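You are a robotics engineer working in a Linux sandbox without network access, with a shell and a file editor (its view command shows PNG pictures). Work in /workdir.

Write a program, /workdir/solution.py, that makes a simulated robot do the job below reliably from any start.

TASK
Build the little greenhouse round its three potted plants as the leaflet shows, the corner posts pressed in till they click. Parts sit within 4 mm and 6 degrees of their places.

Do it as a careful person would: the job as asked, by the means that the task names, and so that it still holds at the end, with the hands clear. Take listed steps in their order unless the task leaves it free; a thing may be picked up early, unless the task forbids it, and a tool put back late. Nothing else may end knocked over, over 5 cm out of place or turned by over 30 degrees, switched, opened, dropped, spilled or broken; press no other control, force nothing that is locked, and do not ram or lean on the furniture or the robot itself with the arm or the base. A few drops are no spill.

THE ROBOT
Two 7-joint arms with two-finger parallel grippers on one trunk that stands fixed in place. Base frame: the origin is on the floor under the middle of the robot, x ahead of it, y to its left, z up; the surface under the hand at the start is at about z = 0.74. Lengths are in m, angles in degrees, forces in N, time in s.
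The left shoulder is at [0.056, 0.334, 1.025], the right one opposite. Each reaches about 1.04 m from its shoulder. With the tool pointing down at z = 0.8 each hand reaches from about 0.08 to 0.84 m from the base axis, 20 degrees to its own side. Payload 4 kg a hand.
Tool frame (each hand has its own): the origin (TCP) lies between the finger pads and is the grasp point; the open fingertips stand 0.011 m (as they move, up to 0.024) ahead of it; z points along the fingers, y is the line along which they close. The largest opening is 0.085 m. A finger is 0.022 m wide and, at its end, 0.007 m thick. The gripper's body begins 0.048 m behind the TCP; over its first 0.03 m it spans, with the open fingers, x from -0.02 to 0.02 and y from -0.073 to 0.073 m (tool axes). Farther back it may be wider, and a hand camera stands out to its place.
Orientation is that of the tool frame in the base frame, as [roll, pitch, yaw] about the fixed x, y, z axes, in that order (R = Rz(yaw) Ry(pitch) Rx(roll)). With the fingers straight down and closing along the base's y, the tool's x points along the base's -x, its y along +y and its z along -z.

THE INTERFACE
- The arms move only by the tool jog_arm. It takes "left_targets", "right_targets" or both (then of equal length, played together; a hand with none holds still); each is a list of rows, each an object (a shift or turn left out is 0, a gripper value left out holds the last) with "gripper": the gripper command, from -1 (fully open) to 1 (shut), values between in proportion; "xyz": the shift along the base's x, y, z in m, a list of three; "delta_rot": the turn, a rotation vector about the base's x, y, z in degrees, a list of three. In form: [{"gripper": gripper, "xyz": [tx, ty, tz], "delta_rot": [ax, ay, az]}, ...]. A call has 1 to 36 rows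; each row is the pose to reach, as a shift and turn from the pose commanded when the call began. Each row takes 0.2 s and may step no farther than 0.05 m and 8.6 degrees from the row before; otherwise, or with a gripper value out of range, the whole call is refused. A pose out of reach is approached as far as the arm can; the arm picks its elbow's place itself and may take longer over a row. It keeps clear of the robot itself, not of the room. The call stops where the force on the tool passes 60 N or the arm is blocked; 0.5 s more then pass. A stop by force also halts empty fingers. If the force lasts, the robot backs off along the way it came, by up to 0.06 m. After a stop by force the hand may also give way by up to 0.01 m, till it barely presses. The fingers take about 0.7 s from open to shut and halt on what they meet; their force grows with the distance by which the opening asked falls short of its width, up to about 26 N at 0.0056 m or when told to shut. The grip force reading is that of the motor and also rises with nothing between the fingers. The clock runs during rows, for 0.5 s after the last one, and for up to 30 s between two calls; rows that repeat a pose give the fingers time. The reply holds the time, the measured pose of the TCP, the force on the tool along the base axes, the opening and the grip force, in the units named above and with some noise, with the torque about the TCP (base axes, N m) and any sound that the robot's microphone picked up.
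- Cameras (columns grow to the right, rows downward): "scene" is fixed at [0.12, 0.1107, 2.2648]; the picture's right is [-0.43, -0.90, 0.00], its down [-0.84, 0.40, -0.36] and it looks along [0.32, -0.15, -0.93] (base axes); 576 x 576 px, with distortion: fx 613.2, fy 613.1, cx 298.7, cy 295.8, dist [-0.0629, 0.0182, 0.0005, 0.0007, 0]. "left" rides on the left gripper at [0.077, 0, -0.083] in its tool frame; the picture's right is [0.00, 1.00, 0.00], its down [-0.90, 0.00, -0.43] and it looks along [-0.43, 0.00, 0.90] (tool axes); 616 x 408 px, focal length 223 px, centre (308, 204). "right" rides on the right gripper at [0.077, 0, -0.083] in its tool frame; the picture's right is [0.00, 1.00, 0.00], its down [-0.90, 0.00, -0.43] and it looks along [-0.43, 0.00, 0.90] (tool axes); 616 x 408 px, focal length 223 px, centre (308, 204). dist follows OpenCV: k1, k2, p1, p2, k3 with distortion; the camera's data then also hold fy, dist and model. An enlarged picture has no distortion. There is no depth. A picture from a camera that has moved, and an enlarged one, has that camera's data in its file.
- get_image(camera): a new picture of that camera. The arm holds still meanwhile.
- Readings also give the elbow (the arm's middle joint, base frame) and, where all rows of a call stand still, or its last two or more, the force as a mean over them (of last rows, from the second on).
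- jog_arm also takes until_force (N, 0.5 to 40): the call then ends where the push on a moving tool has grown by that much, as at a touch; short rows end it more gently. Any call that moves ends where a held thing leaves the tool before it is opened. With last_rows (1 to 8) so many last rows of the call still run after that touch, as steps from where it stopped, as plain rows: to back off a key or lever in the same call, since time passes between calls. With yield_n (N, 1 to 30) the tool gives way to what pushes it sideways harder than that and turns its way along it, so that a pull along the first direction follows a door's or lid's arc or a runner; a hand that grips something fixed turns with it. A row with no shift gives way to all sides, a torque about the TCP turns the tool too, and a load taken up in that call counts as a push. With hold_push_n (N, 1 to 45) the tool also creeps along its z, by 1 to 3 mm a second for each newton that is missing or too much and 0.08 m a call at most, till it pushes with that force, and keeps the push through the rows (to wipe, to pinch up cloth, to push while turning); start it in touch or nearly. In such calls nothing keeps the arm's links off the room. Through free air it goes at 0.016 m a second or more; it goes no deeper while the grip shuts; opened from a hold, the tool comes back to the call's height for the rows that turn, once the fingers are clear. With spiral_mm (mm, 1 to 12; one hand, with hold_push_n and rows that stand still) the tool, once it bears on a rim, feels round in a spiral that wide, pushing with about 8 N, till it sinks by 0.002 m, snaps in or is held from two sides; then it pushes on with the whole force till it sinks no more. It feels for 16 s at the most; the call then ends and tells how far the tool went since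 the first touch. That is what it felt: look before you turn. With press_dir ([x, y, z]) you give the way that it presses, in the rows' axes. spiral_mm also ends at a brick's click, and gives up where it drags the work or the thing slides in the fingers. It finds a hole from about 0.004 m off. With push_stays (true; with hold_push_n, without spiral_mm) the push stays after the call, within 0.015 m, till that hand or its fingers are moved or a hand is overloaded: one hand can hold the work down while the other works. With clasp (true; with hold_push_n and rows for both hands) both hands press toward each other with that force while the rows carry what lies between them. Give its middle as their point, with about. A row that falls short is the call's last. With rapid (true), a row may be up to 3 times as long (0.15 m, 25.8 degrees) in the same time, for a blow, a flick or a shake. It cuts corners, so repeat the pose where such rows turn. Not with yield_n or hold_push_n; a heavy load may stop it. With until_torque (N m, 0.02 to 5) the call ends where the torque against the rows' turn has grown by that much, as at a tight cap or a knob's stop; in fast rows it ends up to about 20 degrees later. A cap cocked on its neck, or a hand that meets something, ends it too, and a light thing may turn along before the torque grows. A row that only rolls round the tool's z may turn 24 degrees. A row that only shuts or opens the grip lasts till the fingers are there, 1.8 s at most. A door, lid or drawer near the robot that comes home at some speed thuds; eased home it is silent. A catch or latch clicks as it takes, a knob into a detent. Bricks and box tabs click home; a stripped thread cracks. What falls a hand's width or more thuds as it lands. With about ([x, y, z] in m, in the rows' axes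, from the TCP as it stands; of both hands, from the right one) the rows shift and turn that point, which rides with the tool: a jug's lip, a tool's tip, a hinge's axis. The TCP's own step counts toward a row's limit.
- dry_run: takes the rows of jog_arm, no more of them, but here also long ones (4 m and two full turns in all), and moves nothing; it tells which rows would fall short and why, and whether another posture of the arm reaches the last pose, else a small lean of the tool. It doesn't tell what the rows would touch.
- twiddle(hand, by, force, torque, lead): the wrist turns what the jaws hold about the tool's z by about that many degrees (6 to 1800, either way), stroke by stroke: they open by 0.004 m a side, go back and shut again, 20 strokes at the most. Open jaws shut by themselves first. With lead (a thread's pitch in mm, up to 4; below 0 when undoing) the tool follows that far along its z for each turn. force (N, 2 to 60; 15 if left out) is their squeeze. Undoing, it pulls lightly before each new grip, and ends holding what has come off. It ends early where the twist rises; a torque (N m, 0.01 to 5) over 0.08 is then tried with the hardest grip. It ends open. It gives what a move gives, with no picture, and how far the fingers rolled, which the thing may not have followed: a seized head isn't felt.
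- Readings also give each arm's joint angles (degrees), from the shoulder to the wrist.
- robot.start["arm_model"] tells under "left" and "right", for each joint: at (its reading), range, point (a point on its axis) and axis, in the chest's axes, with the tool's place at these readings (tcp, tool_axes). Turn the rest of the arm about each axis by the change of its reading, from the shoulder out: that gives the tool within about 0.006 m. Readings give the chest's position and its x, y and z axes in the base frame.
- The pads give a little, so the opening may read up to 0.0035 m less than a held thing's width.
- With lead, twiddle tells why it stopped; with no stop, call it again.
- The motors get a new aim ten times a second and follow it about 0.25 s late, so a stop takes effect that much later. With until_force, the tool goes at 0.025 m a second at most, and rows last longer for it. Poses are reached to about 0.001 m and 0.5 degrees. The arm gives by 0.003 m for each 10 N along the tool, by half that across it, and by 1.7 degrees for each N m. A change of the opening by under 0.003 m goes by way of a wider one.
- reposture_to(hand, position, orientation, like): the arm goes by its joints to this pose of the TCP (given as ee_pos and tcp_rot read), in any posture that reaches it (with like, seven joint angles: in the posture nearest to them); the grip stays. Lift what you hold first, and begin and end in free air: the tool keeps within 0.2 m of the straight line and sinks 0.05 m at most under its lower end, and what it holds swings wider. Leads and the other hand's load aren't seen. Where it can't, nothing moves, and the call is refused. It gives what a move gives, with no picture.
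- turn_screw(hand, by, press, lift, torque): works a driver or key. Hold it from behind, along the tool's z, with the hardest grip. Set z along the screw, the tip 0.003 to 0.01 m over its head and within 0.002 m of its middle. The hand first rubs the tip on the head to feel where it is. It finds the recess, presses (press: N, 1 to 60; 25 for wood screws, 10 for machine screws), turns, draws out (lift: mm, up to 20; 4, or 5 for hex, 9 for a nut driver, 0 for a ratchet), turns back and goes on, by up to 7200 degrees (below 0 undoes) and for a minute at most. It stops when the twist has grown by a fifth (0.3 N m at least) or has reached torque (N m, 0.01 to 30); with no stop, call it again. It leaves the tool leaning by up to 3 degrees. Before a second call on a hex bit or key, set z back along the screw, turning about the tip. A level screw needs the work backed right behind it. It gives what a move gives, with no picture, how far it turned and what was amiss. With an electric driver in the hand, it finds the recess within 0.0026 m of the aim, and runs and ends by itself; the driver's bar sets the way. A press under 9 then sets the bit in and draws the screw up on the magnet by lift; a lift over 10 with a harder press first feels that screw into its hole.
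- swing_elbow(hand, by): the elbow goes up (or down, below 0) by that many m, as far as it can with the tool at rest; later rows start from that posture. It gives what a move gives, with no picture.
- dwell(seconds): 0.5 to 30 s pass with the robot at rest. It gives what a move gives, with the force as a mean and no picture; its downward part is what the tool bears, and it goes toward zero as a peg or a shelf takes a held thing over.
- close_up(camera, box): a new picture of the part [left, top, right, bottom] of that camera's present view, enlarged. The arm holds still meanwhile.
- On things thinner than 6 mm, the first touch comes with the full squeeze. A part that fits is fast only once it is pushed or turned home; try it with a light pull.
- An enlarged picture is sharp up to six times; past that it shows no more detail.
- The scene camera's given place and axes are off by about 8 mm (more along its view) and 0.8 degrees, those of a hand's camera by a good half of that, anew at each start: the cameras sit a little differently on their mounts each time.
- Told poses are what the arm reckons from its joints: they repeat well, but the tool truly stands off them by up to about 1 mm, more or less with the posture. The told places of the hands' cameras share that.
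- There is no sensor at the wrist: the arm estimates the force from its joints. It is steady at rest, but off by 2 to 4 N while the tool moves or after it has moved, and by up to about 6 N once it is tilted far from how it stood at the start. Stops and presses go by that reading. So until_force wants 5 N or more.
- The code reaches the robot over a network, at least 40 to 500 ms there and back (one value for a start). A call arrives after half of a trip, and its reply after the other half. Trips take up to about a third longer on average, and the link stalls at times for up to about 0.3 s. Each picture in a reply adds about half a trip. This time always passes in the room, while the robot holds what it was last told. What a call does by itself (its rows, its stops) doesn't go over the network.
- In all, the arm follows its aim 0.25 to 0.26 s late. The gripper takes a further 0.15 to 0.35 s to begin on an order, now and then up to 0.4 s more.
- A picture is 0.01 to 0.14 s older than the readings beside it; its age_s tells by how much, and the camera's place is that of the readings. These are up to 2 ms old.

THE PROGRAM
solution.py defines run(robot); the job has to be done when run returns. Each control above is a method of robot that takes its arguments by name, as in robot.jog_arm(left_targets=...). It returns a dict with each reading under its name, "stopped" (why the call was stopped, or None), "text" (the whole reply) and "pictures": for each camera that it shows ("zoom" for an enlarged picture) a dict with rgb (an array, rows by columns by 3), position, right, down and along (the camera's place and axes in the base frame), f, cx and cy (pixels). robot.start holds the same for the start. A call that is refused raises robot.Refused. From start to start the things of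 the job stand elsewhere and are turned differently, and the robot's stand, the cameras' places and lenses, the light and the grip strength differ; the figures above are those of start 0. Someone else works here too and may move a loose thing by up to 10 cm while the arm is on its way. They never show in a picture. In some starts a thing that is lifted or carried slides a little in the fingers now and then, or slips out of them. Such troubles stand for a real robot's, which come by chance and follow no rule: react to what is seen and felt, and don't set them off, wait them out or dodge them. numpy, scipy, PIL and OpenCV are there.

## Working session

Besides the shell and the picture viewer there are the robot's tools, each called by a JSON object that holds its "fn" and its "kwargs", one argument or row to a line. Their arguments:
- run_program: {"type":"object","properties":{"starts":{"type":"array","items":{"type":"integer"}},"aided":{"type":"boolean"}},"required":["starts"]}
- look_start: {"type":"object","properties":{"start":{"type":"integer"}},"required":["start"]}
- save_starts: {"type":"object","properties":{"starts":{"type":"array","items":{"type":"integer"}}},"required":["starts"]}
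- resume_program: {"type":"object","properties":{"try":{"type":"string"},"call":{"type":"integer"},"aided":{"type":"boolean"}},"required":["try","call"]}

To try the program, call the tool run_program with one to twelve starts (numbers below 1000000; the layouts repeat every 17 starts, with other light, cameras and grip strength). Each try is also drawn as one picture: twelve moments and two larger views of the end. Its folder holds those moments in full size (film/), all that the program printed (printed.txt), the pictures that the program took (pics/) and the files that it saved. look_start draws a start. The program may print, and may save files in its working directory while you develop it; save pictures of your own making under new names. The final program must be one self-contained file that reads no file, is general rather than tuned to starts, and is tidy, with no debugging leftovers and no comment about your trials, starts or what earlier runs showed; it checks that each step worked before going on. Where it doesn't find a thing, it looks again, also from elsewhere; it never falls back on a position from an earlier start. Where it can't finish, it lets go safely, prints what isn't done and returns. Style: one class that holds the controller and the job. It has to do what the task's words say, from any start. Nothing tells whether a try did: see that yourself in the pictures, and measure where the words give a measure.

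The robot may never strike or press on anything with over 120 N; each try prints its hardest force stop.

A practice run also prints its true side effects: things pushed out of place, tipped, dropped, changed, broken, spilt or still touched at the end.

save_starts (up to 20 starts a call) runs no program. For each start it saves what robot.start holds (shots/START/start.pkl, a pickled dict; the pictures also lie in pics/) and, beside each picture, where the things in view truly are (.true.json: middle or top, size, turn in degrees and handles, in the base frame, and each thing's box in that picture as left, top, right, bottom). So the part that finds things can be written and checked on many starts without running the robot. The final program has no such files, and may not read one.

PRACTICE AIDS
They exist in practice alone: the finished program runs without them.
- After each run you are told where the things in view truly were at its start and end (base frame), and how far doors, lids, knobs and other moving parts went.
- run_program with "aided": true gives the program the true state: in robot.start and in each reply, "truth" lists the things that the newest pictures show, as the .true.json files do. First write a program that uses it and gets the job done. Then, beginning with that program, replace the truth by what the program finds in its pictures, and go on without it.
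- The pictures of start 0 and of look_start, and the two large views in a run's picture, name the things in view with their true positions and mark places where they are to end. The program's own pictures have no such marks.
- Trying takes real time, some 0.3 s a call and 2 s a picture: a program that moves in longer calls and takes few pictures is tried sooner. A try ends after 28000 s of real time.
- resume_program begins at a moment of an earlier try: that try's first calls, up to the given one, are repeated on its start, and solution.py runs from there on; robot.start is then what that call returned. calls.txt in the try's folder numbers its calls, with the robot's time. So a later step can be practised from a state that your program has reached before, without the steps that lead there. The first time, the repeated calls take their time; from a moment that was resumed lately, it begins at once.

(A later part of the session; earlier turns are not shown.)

```bash
cd /workdir && cat runs/042_start523/printed.txt | head -50; ls runs/042_start523; cat runs/042_start523/dev.txt | cut -c1-220 | head -250; cat runs/041_start523/printed.txt
```

```text
far wall pane: it did not go into its seat
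The greenhouse is built.
calls.txt
cases.pkl
dev.txt
film
film.png
log.pkl
pics
printed.txt
solution.py
#4 t=8 survey wall -0.5849999999999999
  #47 t=68.6 reposture_to []
#63 t=100 survey frame[ 640 -254  750] post[683 360 763] post[683 240 763] post[683 420 765] post[683 300 763] pot[ 399 -374  741] pot[ 498 -408  737] pot[430 -66 737] roof pane[465 330 754] roof pane[ 446 -235  743] cap
#63 t=100 potted ruby houseleek: right cost 0.6 lean 12 yaw -90>-0 from [ 398.9 -373.8  740.7] 
  reach_for #67 n1 q 0.97 step [-1.5 -2.3  4.5 -0.4 -0.6 -0. ] err [ 1.4  1.9 -3.1] yaw 0.0 tilt 0.5/0 track [0. 0. 0. 0. 0. 0.]
  reach_for #71 n1 q 0.99 step [-0.9 -0.   0.2 -0.   0.1 -0. ] err [ 1.4  2.7 -2.9] yaw 0.0 tilt 0.4/0 track [0. 0. 0. 0. 0. 0.]
  reach_for #71 n2 q 0.98 step [ 0.3 -0.   0.  -0.  -0.1 -0. ] err [ 1.4  2.5 -2.9] yaw 0.0 tilt 0.5/0 track [0. 0. 0. 0. 0. 0.]
    site q 0.94 [-0.6 -1.9 -0.1  0.1  0.1  0.1]
  aim #77 n1 q 0.95 step [ 0.3  0.3  0.9  0.1 -0.3 -0. ] err [-1.2  0.9 -1.2] yaw 0.0 tilt 0.3/1 track [0. 0. 0. 0. 0. 0.] qs [42, 41, 39, 18, 17, 11, 41]
    site q 0.95 [-0.5 -2.3 -0.3  0.1  0.1  0.1]
  aim #80 n1 q 0.90 step [ 0.1  0.1  0.3  0.  -0.1 -0. ] err [-1.4  1.6 -1.2] yaw 0.0 tilt 0.3/1 track [0. 0. 0. 0. 0. 0.] qs [40, 40, 38, 30, 11, 10, 39]
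  #82 t=147.1 jog_arm ["stopped in row 11 (right hand): the force on the tool changed by as much as was asked; the commanded pose now lies on the row's line, as far along as the tool got"]
    rest [-0.1  0.6  1.1] F [1.3, 1.0, 2.6]  
  inspect #87 pot n1 q [96, 98] a [47, 47] off [-0.6  0.1 -0.9 -0.2 -1.2 -0. ] err [-0.2  1.7 -1.6] yaw 0.0 tilt 1.2/0
#87 t=152 potted white ghost plant: left cost 0.3 lean 12 yaw 0>60 from [430.  -66.3 737.3] 
  reach_for #91 n1 q 0.95 step [-3.8 -0.1  0.8 -0.2  0.6 -0. ] err [ 1.3  1.8 -2.2] yaw 0.0 tilt 0.2/0 track [0. 0. 0. 0. 0. 0.]
  reach_for #95 n1 q 0.98 step [-0.4  0.4  0.1 -0.3  0.5  0. ] err [ 1.2  2.3 -2.2] yaw 0.0 tilt 0.7/0 track [0. 0. 0. 0. 0. 0.]
  reach_for #95 n2 q 0.96 step [-0.  -0.1 -0.1 -0.   0.  -0. ] err [ 1.2  2.2 -2.2] yaw 0.0 tilt 0.7/0 track [0. 0. 0. 0. 0. 0.]
    site q 0.91 [-1.1 -1.2  0.4  0.  -0.1 -0.1]
  aim #101 n1 q 0.95 step [ 0.2  1.7  0.2  0.1 -0.2 -0. ] err [-0.1  2.4 -1.5] yaw 0.0 tilt 0.4/1 track [0. 0. 0. 0. 0. 0.] qs [46, 39, 28, 16, 16, 9, 49]
    site q 0.59 [-0.3 -0.7  0.4 -0.  -0.  -0.1]
  aim #104 n1 q 0.93 step [ 0.2  0.1  0.6  0.1  0.  -0. ] err [ 0.   2.7 -0.4] yaw 0.0 tilt 0.2/1 track [0. 0. 0. 0. 0. 0.] qs [46, 45, 37, 31, 13, 10, 46]
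  #106 t=185.9 jog_arm ["stopped in row 11 (left hand): the force on the tool changed by as much as was asked; the commanded pose now lies on the row's line, as far along as the tool got"]
    rest [-0.6 -0.5  0.6] F [-0.3, -0.3, 2.6]  
  inspect #111 pot n1 q [97, 98] a [54, 53] off [-1.2 -0.9 -0.5 -0.7  0.4  0. ] err [ 0.9  2.2 -2. ] yaw 0.0 tilt 0.8/0
#111 t=191 potted golden sedum: right cost 0.7 lean 12 yaw -90>60 from [ 497.6 -408.3  736.6] 
  reach_for #114 n1 q 0.97 step [-0.9 -2.8  0.6 -0.3 -0.8 -0. ] err [ 1.3  1.  -3.2] yaw 0.0 tilt 1.2/0 track [0. 0. 0. 0. 0. 0.]
  reach_for #118 n1 q 0.97 step [-1.5 -0.8 -0.4 -0.4  0.4  0. ] err [ 0.8  2.3 -3.6] yaw 0.0 tilt 0.6/0 track [0. 0. 0. 0. 0. 0.]
  reach_for #118 n2 q 0.94 step [ 0.4  0.1  0.5 -0.1  0.   0. ] err [ 0.9  1.8 -3. ] yaw 0.0 tilt 0.5/0 track [0. 0. 0. 0. 0. 0.]
    site q 0.83 [ 1.  -1.4 -0.1  0.   0.  -0.1]
  aim #125 n1 q 0.97 step [ 0.2  0.3  0.4  0.  -0.4  0. ] err [-0.9 -0.8 -2.8] yaw 0.0 tilt 0.8/0 track [0. 0. 0. 0. 0. 0.] qs [40, 39, 38, 22, 13, 11, 38]
    site q 0.80 [ 1.3 -1.5 -0.2  0.   0.  -0.1]
  aim #128 n1 q 0.94 step [ 0.1  0.   0.4 -0.1  0.   0. ] err [-1.2 -0.5 -1.7] yaw 0.0 tilt 0.2/1 track [0. 0. 0. 0. 0. 0.] qs [38, 38, 36, 23, 11, 8, 35]
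  #130 t=227.9 jog_arm ["stopped in row 11 (right hand): the force on the tool changed by as much as was asked; the commanded pose now lies on the row's line, as far along as the tool got"]
    rest [ 0.3 -0.3  0.7] F [0.1, -0.2, 1.7]  
  inspect #135 pot n1 q [94, 94] a [47, 45] off [-1.1 -0.9 -1.  -0.4 -1.  -0. ] err [-0.1 -0.2 -3.6] yaw 0.0 tilt 1.1/0
#135 t=233 far right post: left cost 0.2 lean 12 yaw 0>-0 from [683.  299.9 762.9] 
  reach_for #138 n1 q 0.88 step [ 0.3  1.5  2.  -0.  -0.1 -0.5] err [0.4 1.8 0. ] yaw -0.1 tilt 0.5/0 track [0. 0. 0. 0. 0. 0.]
  reach_for #142 n1 q 0.51 step [ 0.4  0.9 -0.2  0.   0.1  0.1] err [ 0.8  2.7 -0.2] yaw -0.1 tilt 0.5/0 track [0. 0. 0. 0. 0. 0.]
  reach_for #142 n2 q 0.82 step [-0.2 -0.1 -0.8  0.1 -0.2 -0.1] err [ 0.5  2.5 -0.9] yaw -0.1 tilt 0.4/0 track [0. 0. 0. 0. 0. 0.]
    site q 0.98 [-1.  -0.6 -0.1 -0.  -0.1 -0. ]
  aim #149 n1 q 0.81 step [-0.2  1.  -1.4 -0.4 -0.3 -0. ] err [ 0.7  2.7 -2. ] yaw 0.1 tilt 0.5/0 track [0. 0. 0. 0. 0. 0.] qs [27, 17, 16, 12, 10, 10, 22]
    site q 0.93 [-1.1 -0.2 -0.2 -0.  -0.  -0.1]
  aim #152 n1 q 0.86 step [ 0.1  0.2 -0.2  0.1 -0.1  0.1] err [ 1.   3.  -2.8] yaw -0.3 tilt 0.3/1 track [0. 0. 0. 0. 0. 0.] qs [32, 31, 19, 16, 14, 14, 30]
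  #154 t=265.2 jog_arm ['heard: snap', "stopped in row 12 (left hand): the force on the tool changed by as much as was asked; the commanded pose now lies on the row's line, as far along as the tool got"]
    rest [-0.2  0.7 -0.6] F [0.7, -2.3, 0.8] heard: snap 
#156 t=268 far left post: left cost 0.2 lean 12 yaw 0>-0 from [682.5 360.3 763.1] 
  reach_for #159 n1 q 0.89 step [ 0.4  1.4  1.7  0.  -0.  -0.4] err [ 0.1  2.  -0.1] yaw 0.0 tilt 0.4/0 track [0. 0. 0. 0. 0. 0.]
  reach_for #163 n1 q 0.54 step [ 0.7  0.8 -0.1 -0.   0.  -0. ] err [ 0.8  2.7 -0.2] yaw -0.0 tilt 0.5/0 track [0. 0. 0. 0. 0. 0.]
  reach_for #163 n2 q 0.79 step [-0.3 -0.1 -0.9  0.1 -0.2  0.1] err [ 0.3  2.6 -1.1] yaw 0.0 tilt 0.3/0 track [0. 0. 0. 0. 0. 0.]
    site q 0.97 [-0.8 -1.3  0.5  0.  -0.  -0. ]
  aim #169 n1 q 0.82 step [ 0.   0.7 -0.9 -0.8 -0.4 -0.1] err [ 0.6  2.8 -1.8] yaw -0.4 tilt 0.7/0 track [0. 0. 0. 0. 0. 0.] qs [31, 22, 13, 14, 13, 12, 15]
    site q 0.96 [-0.9 -1.4  0.6 -0.  -0.  -0. ]
  aim #172 n1 q 0.91 step [-0.  -0.1 -0.2 -0.1 -0.1 -0. ] err [ 0.2  3.  -2.5] yaw 0.1 tilt 0.6/0 track [0. 0. 0. 0. 0. 0.] qs [29, 29, 21, 15, 15, 13, 27]
  #174 t=293.6 jog_arm ['heard: snap', "stopped in row 12 (left hand): the force on the tool changed by as much as was asked; the commanded pose now lies on the row's line, as far along as the tool got"]
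    rest [ 0.1  1.  -1.1] F [0.0, 0.1, -1.8] heard: snap 
#176 t=297 near right post: left cost 0.2 lean 12 yaw -0>-0 from [683.1 240.1 763.2] 
  reach_for #179 n1 q 0.90 step [ 0.4  1.6  1.4 -0.  -0.1  0.2] err [ 0.6  2.  -0.2] yaw 0.0 tilt 0.4/0 track [0. 0. 0. 0. 0. 0.]
  reach_for #183 n1 q 0.74 step [ 0.2  0.6 -0.1 -0.1  0.2  0.4] err [ 1.   2.6 -0.3] yaw 0.4 tilt 0.5/0 track [0. 0. 0. 0. 0. 0.]
  reach_for #183 n2 q 0.85 step [-0.1 -0.  -0.7  0.1 -0.3 -0.3] err [ 0.6  2.5 -1. ] yaw 0.1 tilt 0.3/0 track [0. 0. 0. 0. 0. 0.]
    site q 0.95 [-0.2  0.1 -0.   0.  -0.  -0.1]
  aim #189 n1 q 0.74 step [-0.2  0.9 -1.2 -0.4 -0.3 -0. ] err [ 0.8  2.2 -2.7] yaw 0.6 tilt 0.6/0 track [0. 0. 0. 0. 0. 0.] qs [25, 18, 16, 15, 14, 13, 16]
    site q 0.95 [-0.3  0.1 -0.1  0.  -0.  -0.2]
  aim #192 n1 q 0.88 step [ 0.   0.  -0.2 -0.2 -0.1 -0.1] err [ 1.1  2.4 -2.6] yaw -0.0 tilt 0.1/1 track [0. 0. 0. 0. 0. 0.] qs [33, 32, 23, 15, 13, 12, 31]
  #194 t=320.9 jog_arm ['heard: snap', "stopped in row 12 (left hand): the force on the tool changed by as much as was asked; the commanded pose now lies on the row's line, as far along as the tool got"]
    rest [-0.2  0.8 -0.7] F [0.0, -0.9, 0.6] heard: snap 
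#196 t=324 near left post: left cost 0.2 lean 12 yaw -0>-0 from [682.5 419.8 765. ] 
  reach_for #199 n1 q 0.82 step [ 0.5  1.7  0.5 -0.1  1.4  0. ] err [0.2 1.8 0.6] yaw -0.0 tilt 0.4/0 track [0. 0. 0. 0. 0. 0.]
  reach_for #203 n1 q 0.72 step [ 0.2  0.7 -1.2  0.1  0.2 -0.2] err [ 0.5  2.5 -0.6] yaw -0.2 tilt 0.5/0 track [0. 0. 0. 0. 0. 0.]
  reach_for #203 n2 q 0.76 step [-0.1 -0.1 -0.7 -0.  -0.2  0.1] err [ 0.2  2.3 -1.2] yaw -0.1 tilt 0.4/0 track [0. 0. 0. 0. 0. 0.]
    site q 0.90 [-0.2 -1.1  0.4 -0.  -0.   0. ]
  aim #209 n1 q 0.70 step [ 0.5  0.9  2.1 -0.3 -0.9  0.1] err [1.1 1.9 1. ] yaw 0.1 tilt 0.5/0 track [0. 0. 0. 0. 0. 0.] qs [17, 16, 16, 12, 10, 8, 17]
    site q 0.90 [-0.6 -1.1  0.4 -0.   0.  -0. ]
  aim #212 n1 q 0.87 step [-0.5  0.1 -2.6 -0.3  0.6 -0.1] err [ 1.2  2.1 -1.5] yaw 0.0 tilt 0.4/0 track [0. 0. 0. 0. 0. 0.] qs [33, 33, 31, 21, 16, 13, 25]
    site q 0.95 [-0.8 -1.   0.4 -0.   0.   0. ]
  aim #215 n1 q 0.82 step [-0.1 -0.  -0.3 -0.  -0.1 -0.1] err [ 0.3  2.6 -1.7] yaw 0.5 tilt 0.7/1 track [0. 0. 0. 0. 0. 0.] qs [28, 28, 17, 14, 14, 14, 21]
  #217 t=352.2 jog_arm ['heard: snap', "stopped in row 13 (left hand): the force on the tool changed by as much as was asked; the commanded pose now lies on the row's line, as far along as the tool got"]
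    rest [-0.3  0.7 -0.8] F [0.4, -0.6, -0.4] heard: snap 
#219 t=356 right wall pane: left cost 1.6 lean 12 yaw 90>-0 from [529.9 259.8 747.2] 
  reach_for #222 n1 q 0.88 step [ 1.4  0.4 -0.3 -0.3 -0.1  0.2] err [-0.6  1.5 -1.6] yaw -0.0 tilt 1.4/1 track [0. 0. 0. 0. 0. 0.]
  reach_for #226 n1 q 0.95 step [-0.4  0.5 -0.2 -0.4 -0.2 -0.1] err [-1.5  1.  -1.9] yaw -0.1 tilt 1.8/1 track [0. 0. 0. 0. 0. 0.]
  reach_for #226 n2 q 0.92 step [ 0.4 -0.2 -1.9  0.   0.3  0.1] err [-1.2  1.6 -3.8] yaw -0.0 tilt 1.8/1 track [0. 0. 0. 0. 0. 0.]
    site q 0.95 [-0.2  0.2 -0.2  0.  -0.1  0.1]
    site q 0.70 [ 2.9  2.6 -2.9  0.  -0.1 -0.1]
  aim #233 n2 q 0.51 step [-0.1  0.2  2.6  0.1 -0.2  0. ] err [ 1.8  1.1 -2. ] yaw -0.3 tilt 0.3/1 track [0. 0. 0. 0. 0. 0.] qs [17, 16, 15, 15, 15, 13, 17]
    site q 0.93 [-0.4 -0.1 -0.3 -0.  -0.1  0.1]
    site q 0.68 [ 2.7  2.6 -2.9  0.  -0.1 -0.1]
  aim #238 n2 q 0.60 step [ 0.1  0.3  1.1 -0.  -0.2  0.1] err [ 1.2  1.7 -0.5] yaw 0.3 tilt 0.5/1 track [0. 0. 0. 0. 0. 0.] qs [22, 18, 22, 18, 21, 24, 19]
  #243 t=399.3 jog_arm ["stopped in row 12 (left hand): the force on the tool changed by as much as was asked; the commanded pose now lies on the row's line, as far along as the tool got"]
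    rest [ 0.2 -0.   1.1] F [-0.7, 0.2, 1.3]  
  inspect #248 short pane n2 q [93, 90] a [48, 46] off [-0.1 -0.1 -0.4 -0.  -0.  -0.4] err [ 1.1  1.8 -1.6] yaw -0.4 tilt 0.2/0
#250 t=405 left wall pane: left cost 1.6 lean 12 yaw 90>-0 from [528.8 400.5 745.6] 
  reach_for #253 n1 q 0.90 step [ 1.   0.4  0.2 -0.8 -0.2  0.1] err [-1.7  1.7 -2.7] yaw -0.0 tilt 1.3/1 track [0. 0. 0. 0. 0. 0.]
  reach_for #257 n1 q 0.95 step [-0.2  0.  -0.4 -0.5 -0.1 -0.2] err [-2.   1.4 -3.1] yaw -0.2 tilt 1.8/1 track [0. 0. 0. 0. 0. 0.]
  reach_for #257 n2 q 0.85 step [ 0.3 -0.1 -1.2 -0.   0.1  0. ] err [-1.9  1.8 -4.3] yaw -0.2 tilt 1.8/1 track [0. 0. 0. 0. 0. 0.]
    site q 0.93 [-0.5 -0.7  1.  -0.  -0.1  0.1]
    site q 0.68 [ 1.7  3.2 -2.4  0.1 -0.  -0.1]
  aim #263 n2 q 0.66 step [-0.6  0.   0.9 -0.   0.3  0. ] err [ 0.8  1.7 -4.7] yaw -0.4 tilt 0.6/0 track [0. 0. 0. 0. 0. 0.] qs [25, 24, 17, 13, 14, 13, 25]
    site q 0.93 [-0.6 -0.8  1.3 -0.  -0.1  0. ]
    site q 0.64 [ 1.9  3.  -2.3  0.1 -0.1 -0.1]
  aim #268 n2 q 0.67 step [ 0.1 -0.1  0.3 -0.  -0.1 -0.1] err [ 0.8  1.8 -4.1] yaw 0.1 tilt 0.4/1 track [0. 0. 0. 0. 0. 0.] qs [26, 26, 16, 16, 16, 14, 25]
  #273 t=446.1 jog_arm ["stopped in row 14 (left hand): the force on the tool changed by as much as was asked; the commanded pose now lies on the row's line, as far along as the tool got"]
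    rest [ 0.3 -0.2 -3.3] F [0.0, -0.8, 1.0]  
  inspect #278 short pane n2 q [62, 69] a [38, 25] off [ 0.3  0.5 -2.5 -0.1  0.   0. ] err [ 1.1  2.3 -3.1] yaw 0.0 tilt 0.3/0
#280 t=452 far wall pane: left cost 0.9 lean 12 yaw 90>-90 from [579.6 329.7 747.2] 
  reach_for #283 n1 q 0.95 step [ 1.4  0.9 -0.1  0.3  0.3  0.1] err [-0.7  1.8 -1.4] yaw 0.0 tilt 1.0/0 track [0. 0. 0. 0. 0. 0.]
  reach_for #287 n1 q 0.95 step [ 0.2  0.4 -0.2 -0.3  0.2 -0.1] err [-1.4  2.2 -1.7] yaw -0.1 tilt 1.4/0 track [0. 0. 0. 0. 0. 0.]
  reach_for #287 n2 q 0.95 step [ 0.2  0.4 -1.1  0.4  0.4  0. ] err [-1.5  2.7 -2.7] yaw -0.1 tilt 1.5/0 track [0. 0. 0. 0. 0. 0.]
    site q 0.88 [-0.1 -0.5  0.6 -0.1  0.   0.1]
    site q 0.66 [ 2.7  2.6 -2.8  0.  -0.1 -0.1]
  aim #294 n2 q 0.64 step [ 4.5  0.4  0.7 -0.1 -3.1  0.7] err [ 0.8 -3.  -2.6] yaw 0.6 tilt 3.1/2 track [0. 0. 0. 0. 0. 0.] qs [25, 26, 11, 18, 16, 12, 25]
    site q 0.90 [ 0.1 -0.3  0.7 -0.1  0.1  0.2]
    site q 0.66 [ 2.8  3.1 -3.1  0.  -0.1 -0.2]
  aim #299 n2 q 0.60 step [-0.3  0.2  0.6 -0.   0.3  0.1] err [ 1.6 -2.5 -2.5] yaw 1.0 tilt 0.2/1 track [0. 0. 0. 0. 0. 0.] qs [27, 23, 20, 20, 20, 18, 26]
  #303 t=486.8 jog_arm ["stopped in row 12 (left hand): the force on the tool changed by as much as was asked; the commanded pose now lies on the row's line, as far along as the tool got"]
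  #304 t=488.6 jog_arm ["stopped in row 5 (left hand): the force on the tool changed by as much as was asked; the commanded pose now lies on the row's line, as far along as the tool got"]
    rest [-0.6 -1.6 89.7] F [0.9, -2.4, 2.4]  FAILED
    site q 0.90 [-0.  -0.3  0.6 -0.   0.1  0.2]
    site q 0.66 [ 2.9  2.6 -2.5  0.  -0.1 -0.1]
  aim #307 n2 q 0.70 step [-0.1  0.1 -0.7 -0.   0.1 -0.1] err [ 1.2 -2.4 -3.6] yaw 1.0 tilt 0.2/1 track [0. 0. 0. 0. 0. 0.] qs [27, 26, 23, 20, 19, 18, 25]
    site q 0.91 [ 0.3 -0.2  0.7 -0.1  0.1  0.2]
    site q 0.67 [ 3.   2.5 -2.4  0.  -0.1 -0.1]
  aim #312 n2 q 0.63 step [-0.4  0.   0.3 -0.   0.3 -0. ] err [ 1.5 -2.7 -2.4] yaw 1.0 tilt 0.6/1 track [0. 0. 0. 0. 0. 0.] qs [28, 24, 23, 19, 22, 19, 28]
  #316 t=499.8 jog_arm ["stopped in row 13 (left hand): the force on the tool changed by as much as was asked; the commanded pose now lies on the row's line, as far along as the tool got"]
  #317 t=501.6 jog_arm ["stopped in row 6 (left hand): the force on the tool changed by as much as was asked; the commanded pose now lies on the row's line, as far along as the tool got"]
    rest [-0.7  0.5 89.4] F [1.0, -0.3, 1.4]  FAILED
    site q 0.92 [ 0.2 -0.1  0.8 -0.1  0.1  0.2]
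    site q 0.69 [ 2.9  2.6 -2.5  0.  -0.1 -0.1]
  aim #320 n2 q 0.65 step [-1.   0.   0.4 -0.   0.7 -0. ] err [ 1.5 -1.4 -2.6] yaw 1.0 tilt 0.6/1 track [0. 0. 0. 0. 0. 0.] qs [28, 25, 25, 20, 23, 18, 25]
    site q 0.91 [-0.1 -0.2  0.6 -0.   0.1  0.1]
    site q 0.68 [ 2.9  2.7 -2.6  0.  -0.1 -0.1]
  aim #325 n2 q 0.61 step [ 0.5 -0.   0.2 -0.  -0.3  0. ] err [ 1.  -2.  -2.3] yaw 1.0 tilt 0.7/0 track [0. 0. 0. 0. 0. 0.] qs [26, 23, 21, 19, 23, 19, 24]
  #329 t=512.7 jog_arm ["stopped in row 12 (left hand): the force on the tool changed by as much as was asked; the commanded pose now lies on the row's line, as far along as the tool got"]
  #330 t=514.6 jog_arm ["stopped in row 6 (left hand): the force on the tool changed by as much as was asked; the commanded pose now lies on the row's line, as far along as the tool got"]
    rest [ 0.1 -0.4 90.1] F [-0.6, 1.4, 1.2]  FAILED
#331 t=516 SETBACK it did not go into its seat
  #334 t=527.8 jog_arm ["stopped in row 11 (left hand): the force on the tool changed by as much as was asked; the commanded pose now lies on the row's line, as far along as the tool got"]
  #335 t=529.1 jog_arm ["stopped in row 3 (left hand): the force on the tool changed by as much as was asked; the commanded pose now lies on the row's line, as far along as the tool got"]
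  #350 t=555.6 reposture_to []
#370 t=575 survey frame[ 640 -254  748] roof pane[ 446 -235  743] roof pane[464 330 755] cap[403 106 752] long pane[629 329 747] long pane[578 324 757]
#370 t=575 far wall pane: left cost 0.8 lean 12 yaw 89>-90 from [577.7 324.2 757.1] 
  reach_for #373 n1 q 0.95 step [ 3.1  1.   0.3 -0.1  0.4  0. ] err [-2.1  2.2 -5.1] yaw 0.2 tilt 8.5/8 track [0. 0. 0. 0. 0. 0.]
  reach_for #377 n1 q 0.95 step [ 0.2 -0.8 -0.1 -0.7  0.2 -0.1] err [-1.9  2.5 -5.3] yaw 0.1 tilt 8.8/8 track [0. 0. 0. 0. 0. 0.]
  reach_for #377 n2 q 0.95 step [-0.1 -0.2 -0.3 -0.1  0.1  0. ] err [-1.8  2.5 -5.6] yaw 0.2 tilt 8.9/8 track [0. 0. 0. 0. 0. 0.]
    site q 0.87 [ 0.1 -0.5  0.6 -0.1  0.1  0.2]
    site q 0.69 [ 2.9  2.7 -1.9  0.  -0.1 -0.1]
  aim #385 n2 q 0.57 step [ 2.   0.4  2.3 -0.1 -1.5  0.6] err [ 1.4 -1.8 -3.1] yaw 0.5 tilt 1.4/1 track [0. 0. 0. 0. 0. 0.] qs [24, 22, 19, 17, 13, 15, 25]
    site q 0.90 [ 0.3 -0.3  0.4 -0.   0.1  0.2]
    site q 0.65 [ 2.8  2.8 -1.3  0.  -0.1 -0.1]
  aim #390 n2 q 0.60 step [-0.2  0.2 -0.3 -0.   0.2  0.1] err [ 1.3 -1.4 -3.4] yaw 1.1 tilt 0.4/0 track [0. 0. 0. 0. 0. 0.] qs [26, 25, 20, 19, 17, 19, 24]
  #395 t=629.3 jog_arm ["stopped in row 14 (left hand): the force on the tool changed by as much as was asked; the commanded pose now lies on the row's line, as far along as the tool got"]
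    rest [ 0.2 -0.8 -2.2] F [0.1, -1.6, 0.5]  
  inspect #400 long pane n2 q [88, 90] a [39, 36] off [-1.1  0.4 -1.5 -0.  -0.5 -0.4] err [ 1.9  1.  -2.9] yaw -0.4 tilt 0.5/0
#402 t=637 near wall pane: left cost 0.9 lean 12 yaw 90>90 from [629.5 329.2 747.4] 
  reach_for #406 n1 q 0.95 step [2.  0.8 0.  0.  0.3 0. ] err [-0.6  1.7 -1.1] yaw -0.1 tilt 0.7/0 track [0. 0. 0. 0. 0. 0.]
  reach_for #410 n1 q 0.95 step [ 0.1  0.3 -0.1 -0.6  0.1 -0. ] err [-1.4  1.9 -1.2] yaw -0.2 tilt 1.2/0 track [0. 0. 0. 0. 0. 0.]
  reach_for #410 n2 q 0.95 step [ 0.2 -0.3 -1.2  0.   0.3  0.1] err [-1.1  2.3 -2.4] yaw -0.1 tilt 1.3/0 track [0. 0. 0. 0. 0. 0.]
    site q 0.94 [-0.8 -0.6  1.   0.1 -0.1  0.2]
    site q 0.71 [ 2.4  2.8 -2.3 -0.  -0.1 -0.1]
  aim #416 n2 q 0.60 step [ 1.6  0.6  1.3 -0.1 -1.   0.4] err [ 0.1  3.  -2. ] yaw 0.2 tilt 1.0/1 track [0. 0. 0. 0. 0. 0.] qs [29, 30, 21, 17, 17, 17, 26]
    site q 0.88 [-1.  -0.9  1.1  0.1 -0.   0.2]
    site q 0.65 [ 1.6  3.3 -1.9  0.1 -0.1 -0.1]
  aim #421 n2 q 0.76 step [ 0.2  0.2  0.2 -0.1 -0.1  0.1] err [-0.   3.3 -1.1] yaw 0.9 tilt 0.0/0 track [0. 0. 0. 0. 0. 0.] qs [37, 35, 28, 26, 26, 27, 35]
  #426 t=677.0 jog_arm ["stopped in row 12 (left hand): the force on the tool changed by as much as was asked; the commanded pose now lies on the row's line, as far along as the tool got"]
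    rest [-0.3 -0.2 -0.5] F [-1.3, -0.1, 0.2]  
  inspect #431 long pane n2 q [88, 80] a [40, 38] off [ 1.1 -0.4  0.5 -0.7  1.  -0.2] err [-0.1  4.6 -0. ] yaw -0.1 tilt 1.2/0
#433 t=683 roof frame: right cost 0.9 lean 12 yaw 90>90 from [ 639.6 -254.2  748.2] 
  reach_for #437 n1 q 0.94 step [-0.7  2.9 -1.5  0.6 -1.4  0. ] err [ 1.4 -0.2 -2.4] yaw -0.1 tilt 1.2/0 track [0. 0. 0. 0. 0. 0.]
  reach_for #441 n1 q 0.94 step [-1.6  0.6  0.   0.3  0.3 -0.1] err [ 0.9 -1.7 -2.4] yaw -0.1 tilt 0.8/0 track [0. 0. 0. 0. 0. 0.]
  reach_for #441 n2 q 0.93 step [ 0.4 -0.1 -0.  -0.   0.2  0. ] err [ 1.  -1.3 -2.4] yaw -0.1 tilt 0.7/0 track [0. 0. 0. 0. 0. 0.]
    site q 0.94 [-0.1 -0.5  0.   0.   0.   0.1]
  aim #448 n1 q 0.93 step [-0.5  0.4  0.1  0.1 -0.   0.3] err [ 0.2 -0.6 -2. ] yaw 0.4 tilt 0.1/1 track [0. 0. 0. 0. 0. 0.] qs [49, 49, 49, 49, 13, 12, 49]
    site q 0.89 [ 0.2 -0.3 -0.1 -0.   0.   0. ]
  aim #451 n1 q 0.95 step [-0.  0. -0. -0. -0. -0.] err [-0.3 -1.4 -1.9] yaw -0.1 tilt 0.4/1 track [0. 0. 0. 0. 0. 0.] qs [46, 46, 46, 45, 14, 11, 46]
  #453 t=719.4 jog_arm ["stopped in row 8 (right hand): the force on the tool changed by as much as was asked; the commanded pose now lies on the row's line, as far along as the tool got"]
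    rest [-0.1 -1.1  3.3] F [0.1, 1.2, 1.0]  
  inspect #458 frame n1 q [94, 92] a [41, 41] off [-0.2  0.6 -0.1 -0.5 -1.1 -0.1] err [ 1.   1.4 -1.9] yaw -0.2 tilt 1.3/0
#458 t=724 far roof pane: left cost 0.9 lean 0 yaw -0>-0 from [463.9 329.8 755. ] 
  reach_for #461 n1 q 0.92 step [-1.8 -0.1 -0.3  0.2 -0.3  0.2] err [-0.2  1.8 -2.3] yaw -0.0 tilt 0.7/0 track [0. 0. 0. 0. 0. 0.]
  reach_for #465 n1 q 0.97 step [-0.8  0.2  0.4 -0.2  0.1  0. ] err [ 0.   2.6 -1.9] yaw 0.0 tilt 0.5/0 track [0. 0. 0. 0. 0. 0.]
  reach_for #465 n2 q 0.95 step [ 0.2 -0.1 -0.1  0.1 -0.   0. ] err [-0.1  2.4 -2. ] yaw 0.0 tilt 0.6/0 track [0. 0. 0. 0. 0. 0.]
    site q 0.94 [ 1.  -0.3  0.6  0.   0.  -0.1]
  aim #472 n1 q 0.89 step [-0.4  0.2 -0.1 -0.5  0.7  0.1] err [ 1.6  1.2 -1.6] yaw -0.5 tilt 23.7/24 track [0. 0. 0. 0. 0. 0.] qs [44, 45, 43, 30, 27, 21, 44]
    site q 0.94 [ 1.  -0.2  0.6  0.   0.1 -0.1]
  aim #475 n1 q 0.90 step [-0.1 -0.  -0.   0.  -0.1  0.1] err [ 1.8  0.9 -1.8] yaw -0.6 tilt 24.2/24 track [0. 0. 0. 0. 0. 0.] qs [42, 42, 39, 28, 28, 19, 42]
  #477 t=755.2 jog_arm ["stopped in row 12 (left hand): the force on the tool changed by as much as was asked; the commanded pose now lies on the row's line, as far along as the tool got"]
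    rest [-0.2 -1.1  0.1] F [-0.4, -0.5, -0.3]  
  inspect #482 roof pane n1 q [89, 91] a [42, 42] off [-0.9 -1.5  0.6  0.8 -0.4  0.1] err [ 2.   1.6 -1.4] yaw -0.3 tilt 24.8/25
#482 t=760 near roof pane: right cost 4.8 lean 30 yaw -65>27 from [ 445.6 -235.2  743.4] 
  reach_for #486 n1 q 0.97 step [ 4.3  0.4  1.6 -0.2 -0.6  0.1] err [ 0.2  0.8 -4.1] yaw -0.5 tilt 0.5/0 track [0. 0. 0. 0. 0. 0.]
  #488 t=775.8 jog_arm ["stopped in row 14 (right hand): the force on the tool changed by as much as was asked; the commanded pose now lies on the row's line, as far along as the tool got"]
  #489 t=777.0 jog_arm ["stopped in row 1 (right hand): the force on the tool changed by as much as was asked; the commanded pose now lies on the row's line, as far along as the tool got"]
  reach_for #491 n1 q 1.00 step [ 0.3 -0.5 -0.1  0.1 -0.1 -0.1] err [-0.   1.3 -4.2] yaw -0.6 tilt 0.4/0 track [0. 0. 0. 0. 0. 0.]
  reach_for #491 n2 q 0.99 step [-0.1  0.1  0.  -0.  -0.   0.1] err [ 0.   1.1 -4.2] yaw -0.6 tilt 0.4/0 track [0. 0. 0. 0. 0. 0.]
    site q 0.75 [ 1.2  1.9 -0.3 -0.   0.  -0.1]
  aim #497 n1 q 0.96 step [-0.3 -0.6 -0.   0.2 -0.1  0.8] err [-2.1  1.8 -2.8] yaw -0.6 tilt 23.7/25 track [0. 0. 0. 0. 0. 0.] qs [41, 41, 37, 27, 27, 24, 42]
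    site q 0.81 [ 1.1  2.3 -0.4 -0.1  0.  -0.1]
  aim #500 n1 q 0.97 step [-0.1  0.3 -0.1  0.5 -0.   0. ] err [-2.1  1.7 -2.3] yaw -0.0 tilt 23.8/25 track [0. 0. 0. 0. 0. 0.] qs [44, 44, 44, 31, 23, 11, 44]
  #502 t=796.8 jog_arm ["stopped in row 11 (right hand): the force on the tool changed by as much as was asked; the commanded pose now lies on the row's line, as far along as the tool got"]
    rest [ 0.7 -0.1 -0.6] F [1.0, 0.9, 2.5]  
  inspect #507 roof pane n1 q [90, 60] a [36, 30] off [-0.1  1.4  0.4  1.   0.3 -0. ] err [-0.3  1.7 -1.3] yaw -0.1 tilt 22.9/25
  #509 t=808.0 reposture_to []
#520 t=832 survey examine cap [(177, 65, 25), (168, 83, 26), (146, 71, 23), (135, 55, 20), (126, 51, 17), (100, 45, 18), (88, 43, 16), (65, 57, 23), (53, 65, 25), (42, 60, 29), (28, 72, 27), (9, 73, 28)] err [0.1 0.8 4.7
#520 t=832 ridge cap: right cost 1.3 lean 12 yaw -61>90 from [402.8 106.6 756.4] 
  reach_for #524 n1 q 0.81 step [-2.8  0.7 -0.9  0.4  0.3  0.9] err [-0.7  3.5  3.7] yaw 0.6 tilt 7.7/0 track [0. 0. 0. 0. 0. 0.]
  reach_for #528 n1 q 0.43 step [-1.   0.6 -0.5 -0.3  0.2 -0.7] err [-0.7  4.6  3.1] yaw -0.1 tilt 8.0/0 track [0. 0. 0. 0. 0. 0.]
  reach_for #528 n2 q 0.65 step [-0.1  0.1 -0.3 -0.1  0.1  0.1] err [-0.7  4.8  2.7] yaw -0.0 tilt 8.1/0 track [0. 0. 0. 0. 0. 0.]
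  #533 t=869.3 reposture_to []
    site q 0.76 [ 0.  -0.4  0.2 -0.  -0.   0.1]
    site q 0.84 [ 0.3 -1.1  0.8 -0.2 -0.   0.6]
  aim #537 n2 q 0.83 step [ 1.7  0.1 -4.5  0.2 -0.3  0.6] err [ 1.4 -0.4 -1.6] yaw 0.2 tilt 0.5/1 track [0. 0. 0. 0. 0. 0.] qs [38, 38, 39, 39, 39, 14, 37]
    site q 0.81 [-0.2 -0.5  0.3 -0.  -0.   0.1]
    site q 0.87 [ 0.1 -1.1  0.8 -0.2 -0.   0.5]
  aim #542 n2 q 0.80 step [ 0.2 -0.  -0.3  0.1  0.1  0.2] err [ 1.7 -0.6 -2.1] yaw 0.4 tilt 0.1/0 track [0. 0. 0. 0. 0. 0.] qs [37, 37, 37, 37, 15, 13, 37]
  #546 t=886.4 jog_arm ["stopped in row 11 (right hand): the force on the tool changed by as much as was asked; the commanded pose now lies on the row's line, as far along as the tool got"]
    rest [ 0.2 -0.5 -0.3] F [0.3, -0.6, 3.6]  
  inspect #551 cap n2 q [77, 75] a [33, 32] off [-0.3 -0.1  0.2  0.7 -0.1  0.1] err [ 1.7  0.6 -2.4] yaw 0.2 tilt 0.7/0
real time 1318
near roof pane: the fingers met something on their way to it
near roof pane: the fingers met something on their way to it
near roof pane: the fingers met something on their way to it
near roof pane: the fingers met something on their way to it
near roof pane: the fingers met something on their way to it
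near roof pane: the fingers met something on their way to it
Not done: near roof pane, ridge cap
```

```bash
cd /workdir && cat cs.py && cat devtail.py && cat t80.py && ls runs/042_start523/pics | head -60
```

```text
# replay of recorded measure cases
import os; os.environ['OMP_NUM_THREADS']=os.environ['OPENBLAS_NUM_THREADS']='1'
from rp import *
cv2.setNumThreads(1)
def load2(run):
    d=f'/workdir/runs/{run}'; start,log=pickle.load(open(d+'/log.pkl','rb'))[:2]
    g=Greenhouse(Record(start=start)); files=sorted(glob.glob(d+'/pics/*_zoom.png'),key=lambda f:int(f.split('/')[-1].split('_')[0])); V={}; files=files[len(files)-sum(n=='close_up' and isinstance(r,dict) for n,k,r in log):]
    for i,(n,k,r) in enumerate(log):
        if not isinstance(r,dict): continue
        if n=='close_up':
            f=files.pop(0); h=k['camera']; P=r['pictures']['zoom']; tool=g.tool(h)
            V[i+1]=Record(hand=h,tool=tool,gap=g.gap(h),focal=P['f'],centre=np.array([P['cx'],P['cy']]),call=i+1,file=f,lenience=0,truth=r.get('truth'))
        elif 'left_ee_pos' in r: g.reading=r
    return g,V,pickle.load(open(d+'/cases.pkl','rb')),log
def setup(g,V,c):
    for h,(m,gain) in c['mounts'].items(): g.hands[h].mount,g.hands[h].gain=m,gain
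    g.parts=[Record(kind=k,pose=T,placed=p,plant=None) for k,T,p in c['others']]; g.base=g.parts[0]; g.table=g.base.pose[2,3]-.022
    part=Record(kind=c['kind'],pose=c['guess'],placed=False,plant=None); g.parts.append(part); views=[]
    for n in c['calls']:
        v=Record(**vars(V[n])); v.rgb=cv2.imread(v.file)[:,:,::-1].copy(); v.grippers=[(bulk(gripper_solids(v.gap)[:7]),v.tool)]; views.append(g.develop(v))
    return part,views
def mid(g,kind): c=g.shapes[kind].corners; return (c.min(0)+c.max(0))/2
def truth(g,kind,T,view):
    L=view.truth or []
    if isinstance(L,dict): L=[t for x in L.values() for t in x]
    m=carry(T,mid(g,kind))
    return min([t for t in L if KIND.get(t['name'])==kind],key=lambda t:np.linalg.norm(m-t['centre']),default=None)
def err(g,kind,T,view):
    t=truth(g,kind,T,view)
    return (carry(T,mid(g,kind))-t['centre'])*1000 if t else np.full(3,np.nan)
def crop(im,v,pts,k,w=300,h=400):
    px=project(v,pts); m=np.clip((px.min(0)+px.max(0))/2*k,(w/2,h/2),(616*k-w/2,408*k-h/2)).astype(int)
    return im[m[1]-h//2:m[1]+h//2,m[0]-w//2:m[0]+w//2]


# ---- dev
import pickle,time,builtins
_out=open('dev.txt','w')
def dprint(*a): builtins.print(*a,file=_out,flush=True)
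class Rec:
    def __init__(s,robot): s._r=robot; s.start=robot.start; s.Refused=robot.Refused; s.log=[]; s.t0=time.time()
    def __getattr__(s,name):
        def call(**kw):
            try: r=getattr(s._r,name)(**kw)
            except s.Refused as e: s.log.append((name,kw,str(e))); dprint('  REFUSED',name,e); raise
            s.log.append((name,kw,{**r,'pictures':{k:{a:b for a,b in p.items() if a!='rgb'} for k,p in r['pictures'].items()}}))
            x=[l for l in r['text'].split('\n') if not l.startswith(('left_','right_','chest','time_s')) and 'joints allow' not in l and 'stops so far' not in l] if name!='close_up' else []
            if x or name not in('jog_arm','close_up'): dprint(f'  #{len(s.log)} t={r.get("time_s")}',name,x)
            return r
        return call
    def save(s): pickle.dump((s.start,s.log),open('log.pkl','wb')); dprint('real time',round(time.time()-s.t0))
_K={'potted ruby houseleek':'pot','potted white ghost plant':'pot','potted golden sedum':'pot','long wall pane':'long pane','short wall pane':'short pane','roof frame':'frame','roof pane':'roof pane','ridge cap':'cap','corner post':'post','slate base':'base'}
np.set_printoptions(precision=1,suppress=True,linewidth=200)
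_S=np.array([1000]*3+[57.3]*3)
_fit_pose=fit_pose
_fits=[]
def fit_pose(shape,guess,views,sigma,blockers=()):
    f=_fit_pose(shape,guess,views,sigma,blockers); f.guess=guess; _fits.append(f); del _fits[:-12]; return f
class Dev(Greenhouse):
    def tag(s): return f'#{len(s.robot.log)} t={s.reading["time_s"]:.0f}'
    def find_wall(s): super().find_wall(); dprint(s.tag(),'survey wall',s.wall)
    def examine(s,part):
        before=part.pose
        try: super().examine(part)
        finally:
            n=len(s.robot.log); V=[i+1 for i in range(n) if s.robot.log[i][0]=='close_up'][-3:]
            s.robot.cases.append(dict(who='examine',kind=part.kind,guess=before,calls=V,others=[(p.kind,p.pose,p.placed) for p in s.parts if p is not part],mounts={h:(x.mount,x.gain) for h,x in s.hands.items()}))
            dprint(s.tag(),'survey examine',part.kind,[(round(tilt(f.pose)),round(f.quality*100),round(f.agreement*100)) for f in _fits[-1-len(KINDS[part.kind].alike):]],s.err(part,Record(truth=[t for i in V for t in s.robot.log[i-1][2].get('truth') or []])))
    def look(s,hand,points,margin=.015,lenience=.45):
        v=super().look(hand,points,margin,lenience); v.call=len(s.robot.log); v.truth=s.robot.log[-1][2].get('truth'); v.track=offset(s.hands[hand].goal,v.tool)*_S; return v
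    def err(s,part,view):
        T=view.truth or []
        if isinstance(T,dict): T=[t for x in T.values() for t in x]
        c=s.shapes[part.kind].corners; m=carry(part.pose,(c.min(0)+c.max(0))/2)
        t=min([t for t in T if _K.get(t['name'])==part.kind],key=lambda t:np.linalg.norm(m-t['centre']),default=None)
        if not t: return ''
        per=360/KINDS[part.kind].turns
        return f"err {(m-t['centre'])*1000} yaw {(heading(part.pose)-t['yaw']+per/2)%per-per/2 if part.kind!='pot' else 0:.1f} tilt {tilt(part.pose):.1f}/{t['tilt']}"
    def measure(s,part,views,sigma,yaws=(0,)):
        before=part.pose; who=sys._getframe(1).f_code.co_name
        s.robot.cases.append(dict(who=who,kind=part.kind,guess=before,sigma=sigma,yaws=yaws,calls=[v.call for v in views],others=[(p.kind,p.pose,p.placed) for p in s.parts if p is not part],mounts={h:(x.mount,x.gain) for h,x in s.hands.items()}))
        try: super().measure(part,views,sigma,yaws)
        finally: dprint(f'  {who} #{views[-1].call} n{len(views)} q {max(f.quality for f in _fits[-len(yaws):]):.2f} step {offset(before,part.pose)*_S} {s.err(part,views[-1])} track {views[-1].track}')
    def measure_hold(s,views):
        view=views[0]; st=s.hands[view.hand]; part=st.load; before=part.pose
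        for f in _fits[-len(views):]: dprint(f'    site q {f.quality:.2f} {offset(f.guess,f.pose)*_S}')
        s.robot.cases.append(dict(who='aim',kind=part.kind,guess=before,sigma=None,yaws=None,calls=[v.call for v in views],cameras=[v.camera for v in views],others=[(p.kind,p.pose,p.placed) for p in s.parts if p is not part],mounts={h:(x.mount,x.gain) for h,x in s.hands.items()}))
        try: super().measure_hold(views)
        finally: dprint(f'  aim #{view.call} n{len(views)} q {max(f.quality for f in _fits[-7:]):.2f} step {offset(before,part.pose)*_S} {s.err(part,view)} track {view.track} qs',[round(f.agreement*100) for f in _fits[-7:]])
    def plan(s,seat):
        p=super().plan(seat); dprint(f'{s.tag()} {seat.name}: {p.hand} cost {p.cost:.1f} lean {tilt(p.way.grasp@DOWN):.0f} yaw {swing_and_yaw(p.start@p.way.swing@p.way.grasp)[1]:.0f}>{swing_and_yaw(p.end@p.way.grasp)[1]:.0f}{f" SKEW {tilt(p.way.swing):.0f}" if tilt(p.way.swing)>1 else ""} from {p.start[:3,3]*1000} {"" if p.final else "STAGE"}'+(f' RELAY at {p.way.pivot*1000} tool {tilt(p.start@p.way.swing@p.way.grasp@DOWN):.0f}' if p.relay else '')); return p
    def hand_over(s,hand,relay):
        n=len(s.robot.log)
        try: super().hand_over(hand,relay)
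        finally:
            for i,(nm,k,r) in enumerate(s.robot.log[n:]):
                if nm!='close_up' and isinstance(r,dict): dprint('  HAND',n+i+1,nm,[(h[0],len(k.get(h+'_targets',[]))) for h in s.hands if h+'_targets' in k],[(r[h+'_finger_gap'],r[h+'_wrist_force'],np.round(r[h+'_joint angles']).astype(int).tolist()) for h in s.hands],r['stopped'])
    def take(s,hand,part,way):
        try: super().take(hand,part,way)
        finally:
            if tilt(way.swing)>1: dprint('  SCOOP',[(r[hand+'_finger_gap'],r[hand+'_wrist_force'],r['stopped']) for n,k,r in s.robot.log[-5:] if n=='jog_arm' and isinstance(r,dict)])
    def sight(s,hand,seat,points):
        s.seen=super().sight(hand,seat,points); return s.seen
    def inspect(s,hand,seat,part,place):
        try: super().inspect(hand,seat,part,place)
        finally:
            m=pose(s.shapes[part.kind].corners.mean(0)); V=s.seen[0]
            dprint(f'  inspect #{V[0].call} {part.kind} n{len(V)} q',[round(f.quality*100) for f in _fits[-2:]],'a',[round(f.agreement*100) for f in _fits[-2:]],'off',offset(s.seen[1]@place@m,part.pose@m)*_S,s.err(part,V[0]))
    def press(s,hand,home,kind):
        r=super().press(hand,home,kind); dprint(f'    rest {(s.tool(hand)-home)[:3,3]*1000} F {s.reading[hand+"_wrist_force"]} {s.sounds} {"" if r else "FAILED"}'); return r
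    def survey(s):
        super().survey(); dprint(s.tag(),'survey',' '.join(f'{p.kind}{(p.pose[:3,3]*1000).round().astype(int)}' for p in s.parts if not p.placed))
    def recover(s,seat): dprint(s.tag(),"SETBACK",sys.exc_info()[1]); super().recover(seat)
import sys
def run(robot):
    robot=Rec(robot); robot.cases=[]
    try: Dev(robot).build()
    finally: robot.save(); pickle.dump(robot.cases,open('cases.pkl','wb'))
import pickle,sys,numpy as np
s,L=pickle.load(open(f'runs/{sys.argv[1]}/log.pkl','rb'))
for i in range(int(sys.argv[2]),int(sys.argv[3])+1):
    n,k,r=L[i-1]
    h='left' if 'left_targets' in k else 'right'
    print('#',i,n,h,len(k.get(h+'_targets',[])),{a:b for a,b in k.items() if 'targets' not in a}, [np.round(k[h+'_targets'][j].get('xyz',0),3).tolist() for j in (0,-1)] if h+'_targets' in k else '')
    if isinstance(r,dict) and h+'_ee_pos' in r:
        print('   ',r['stopped'],r[h+'_ee_pos'],r[h+'_tcp_rot'],r[h+'_joint angles'],r[h+'_wrist_force'],r[h+'_finger_gap'])
        print('   ',[l[:400] for l in r['text'].split('\n') if not l.startswith(('left_','right_','chest','time_s'))])

000_left.json
000_left.png
000_right.json
000_right.png
000_scene.json
000_scene.png
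005_zoom.json
005_zoom.png
010_zoom.json
010_zoom.png
012_zoom.json
012_zoom.png
016_zoom.json
016_zoom.png
018_zoom.json
018_zoom.png
022_zoom.json
022_zoom.png
024_zoom.json
024_zoom.png
027_zoom.json
027_zoom.png
029_zoom.json
029_zoom.png
033_zoom.json
033_zoom.png
035_zoom.json
035_zoom.png
039_zoom.json
039_zoom.png
041_zoom.json
041_zoom.png
045_zoom.json
045_zoom.png
050_zoom.json
050_zoom.png
054_zoom.json
054_zoom.png
060_zoom.json
060_zoom.png
066_zoom.json
066_zoom.png
070_zoom.json
070_zoom.png
074_zoom.json
074_zoom.png
077_zoom.json
077_zoom.png
082_zoom.json
082_zoom.png
087_zoom.json
087_zoom.png
095_zoom.json
095_zoom.png
098_zoom.json
098_zoom.png
106_zoom.json
106_zoom.png
111_zoom.json
111_zoom.png
```

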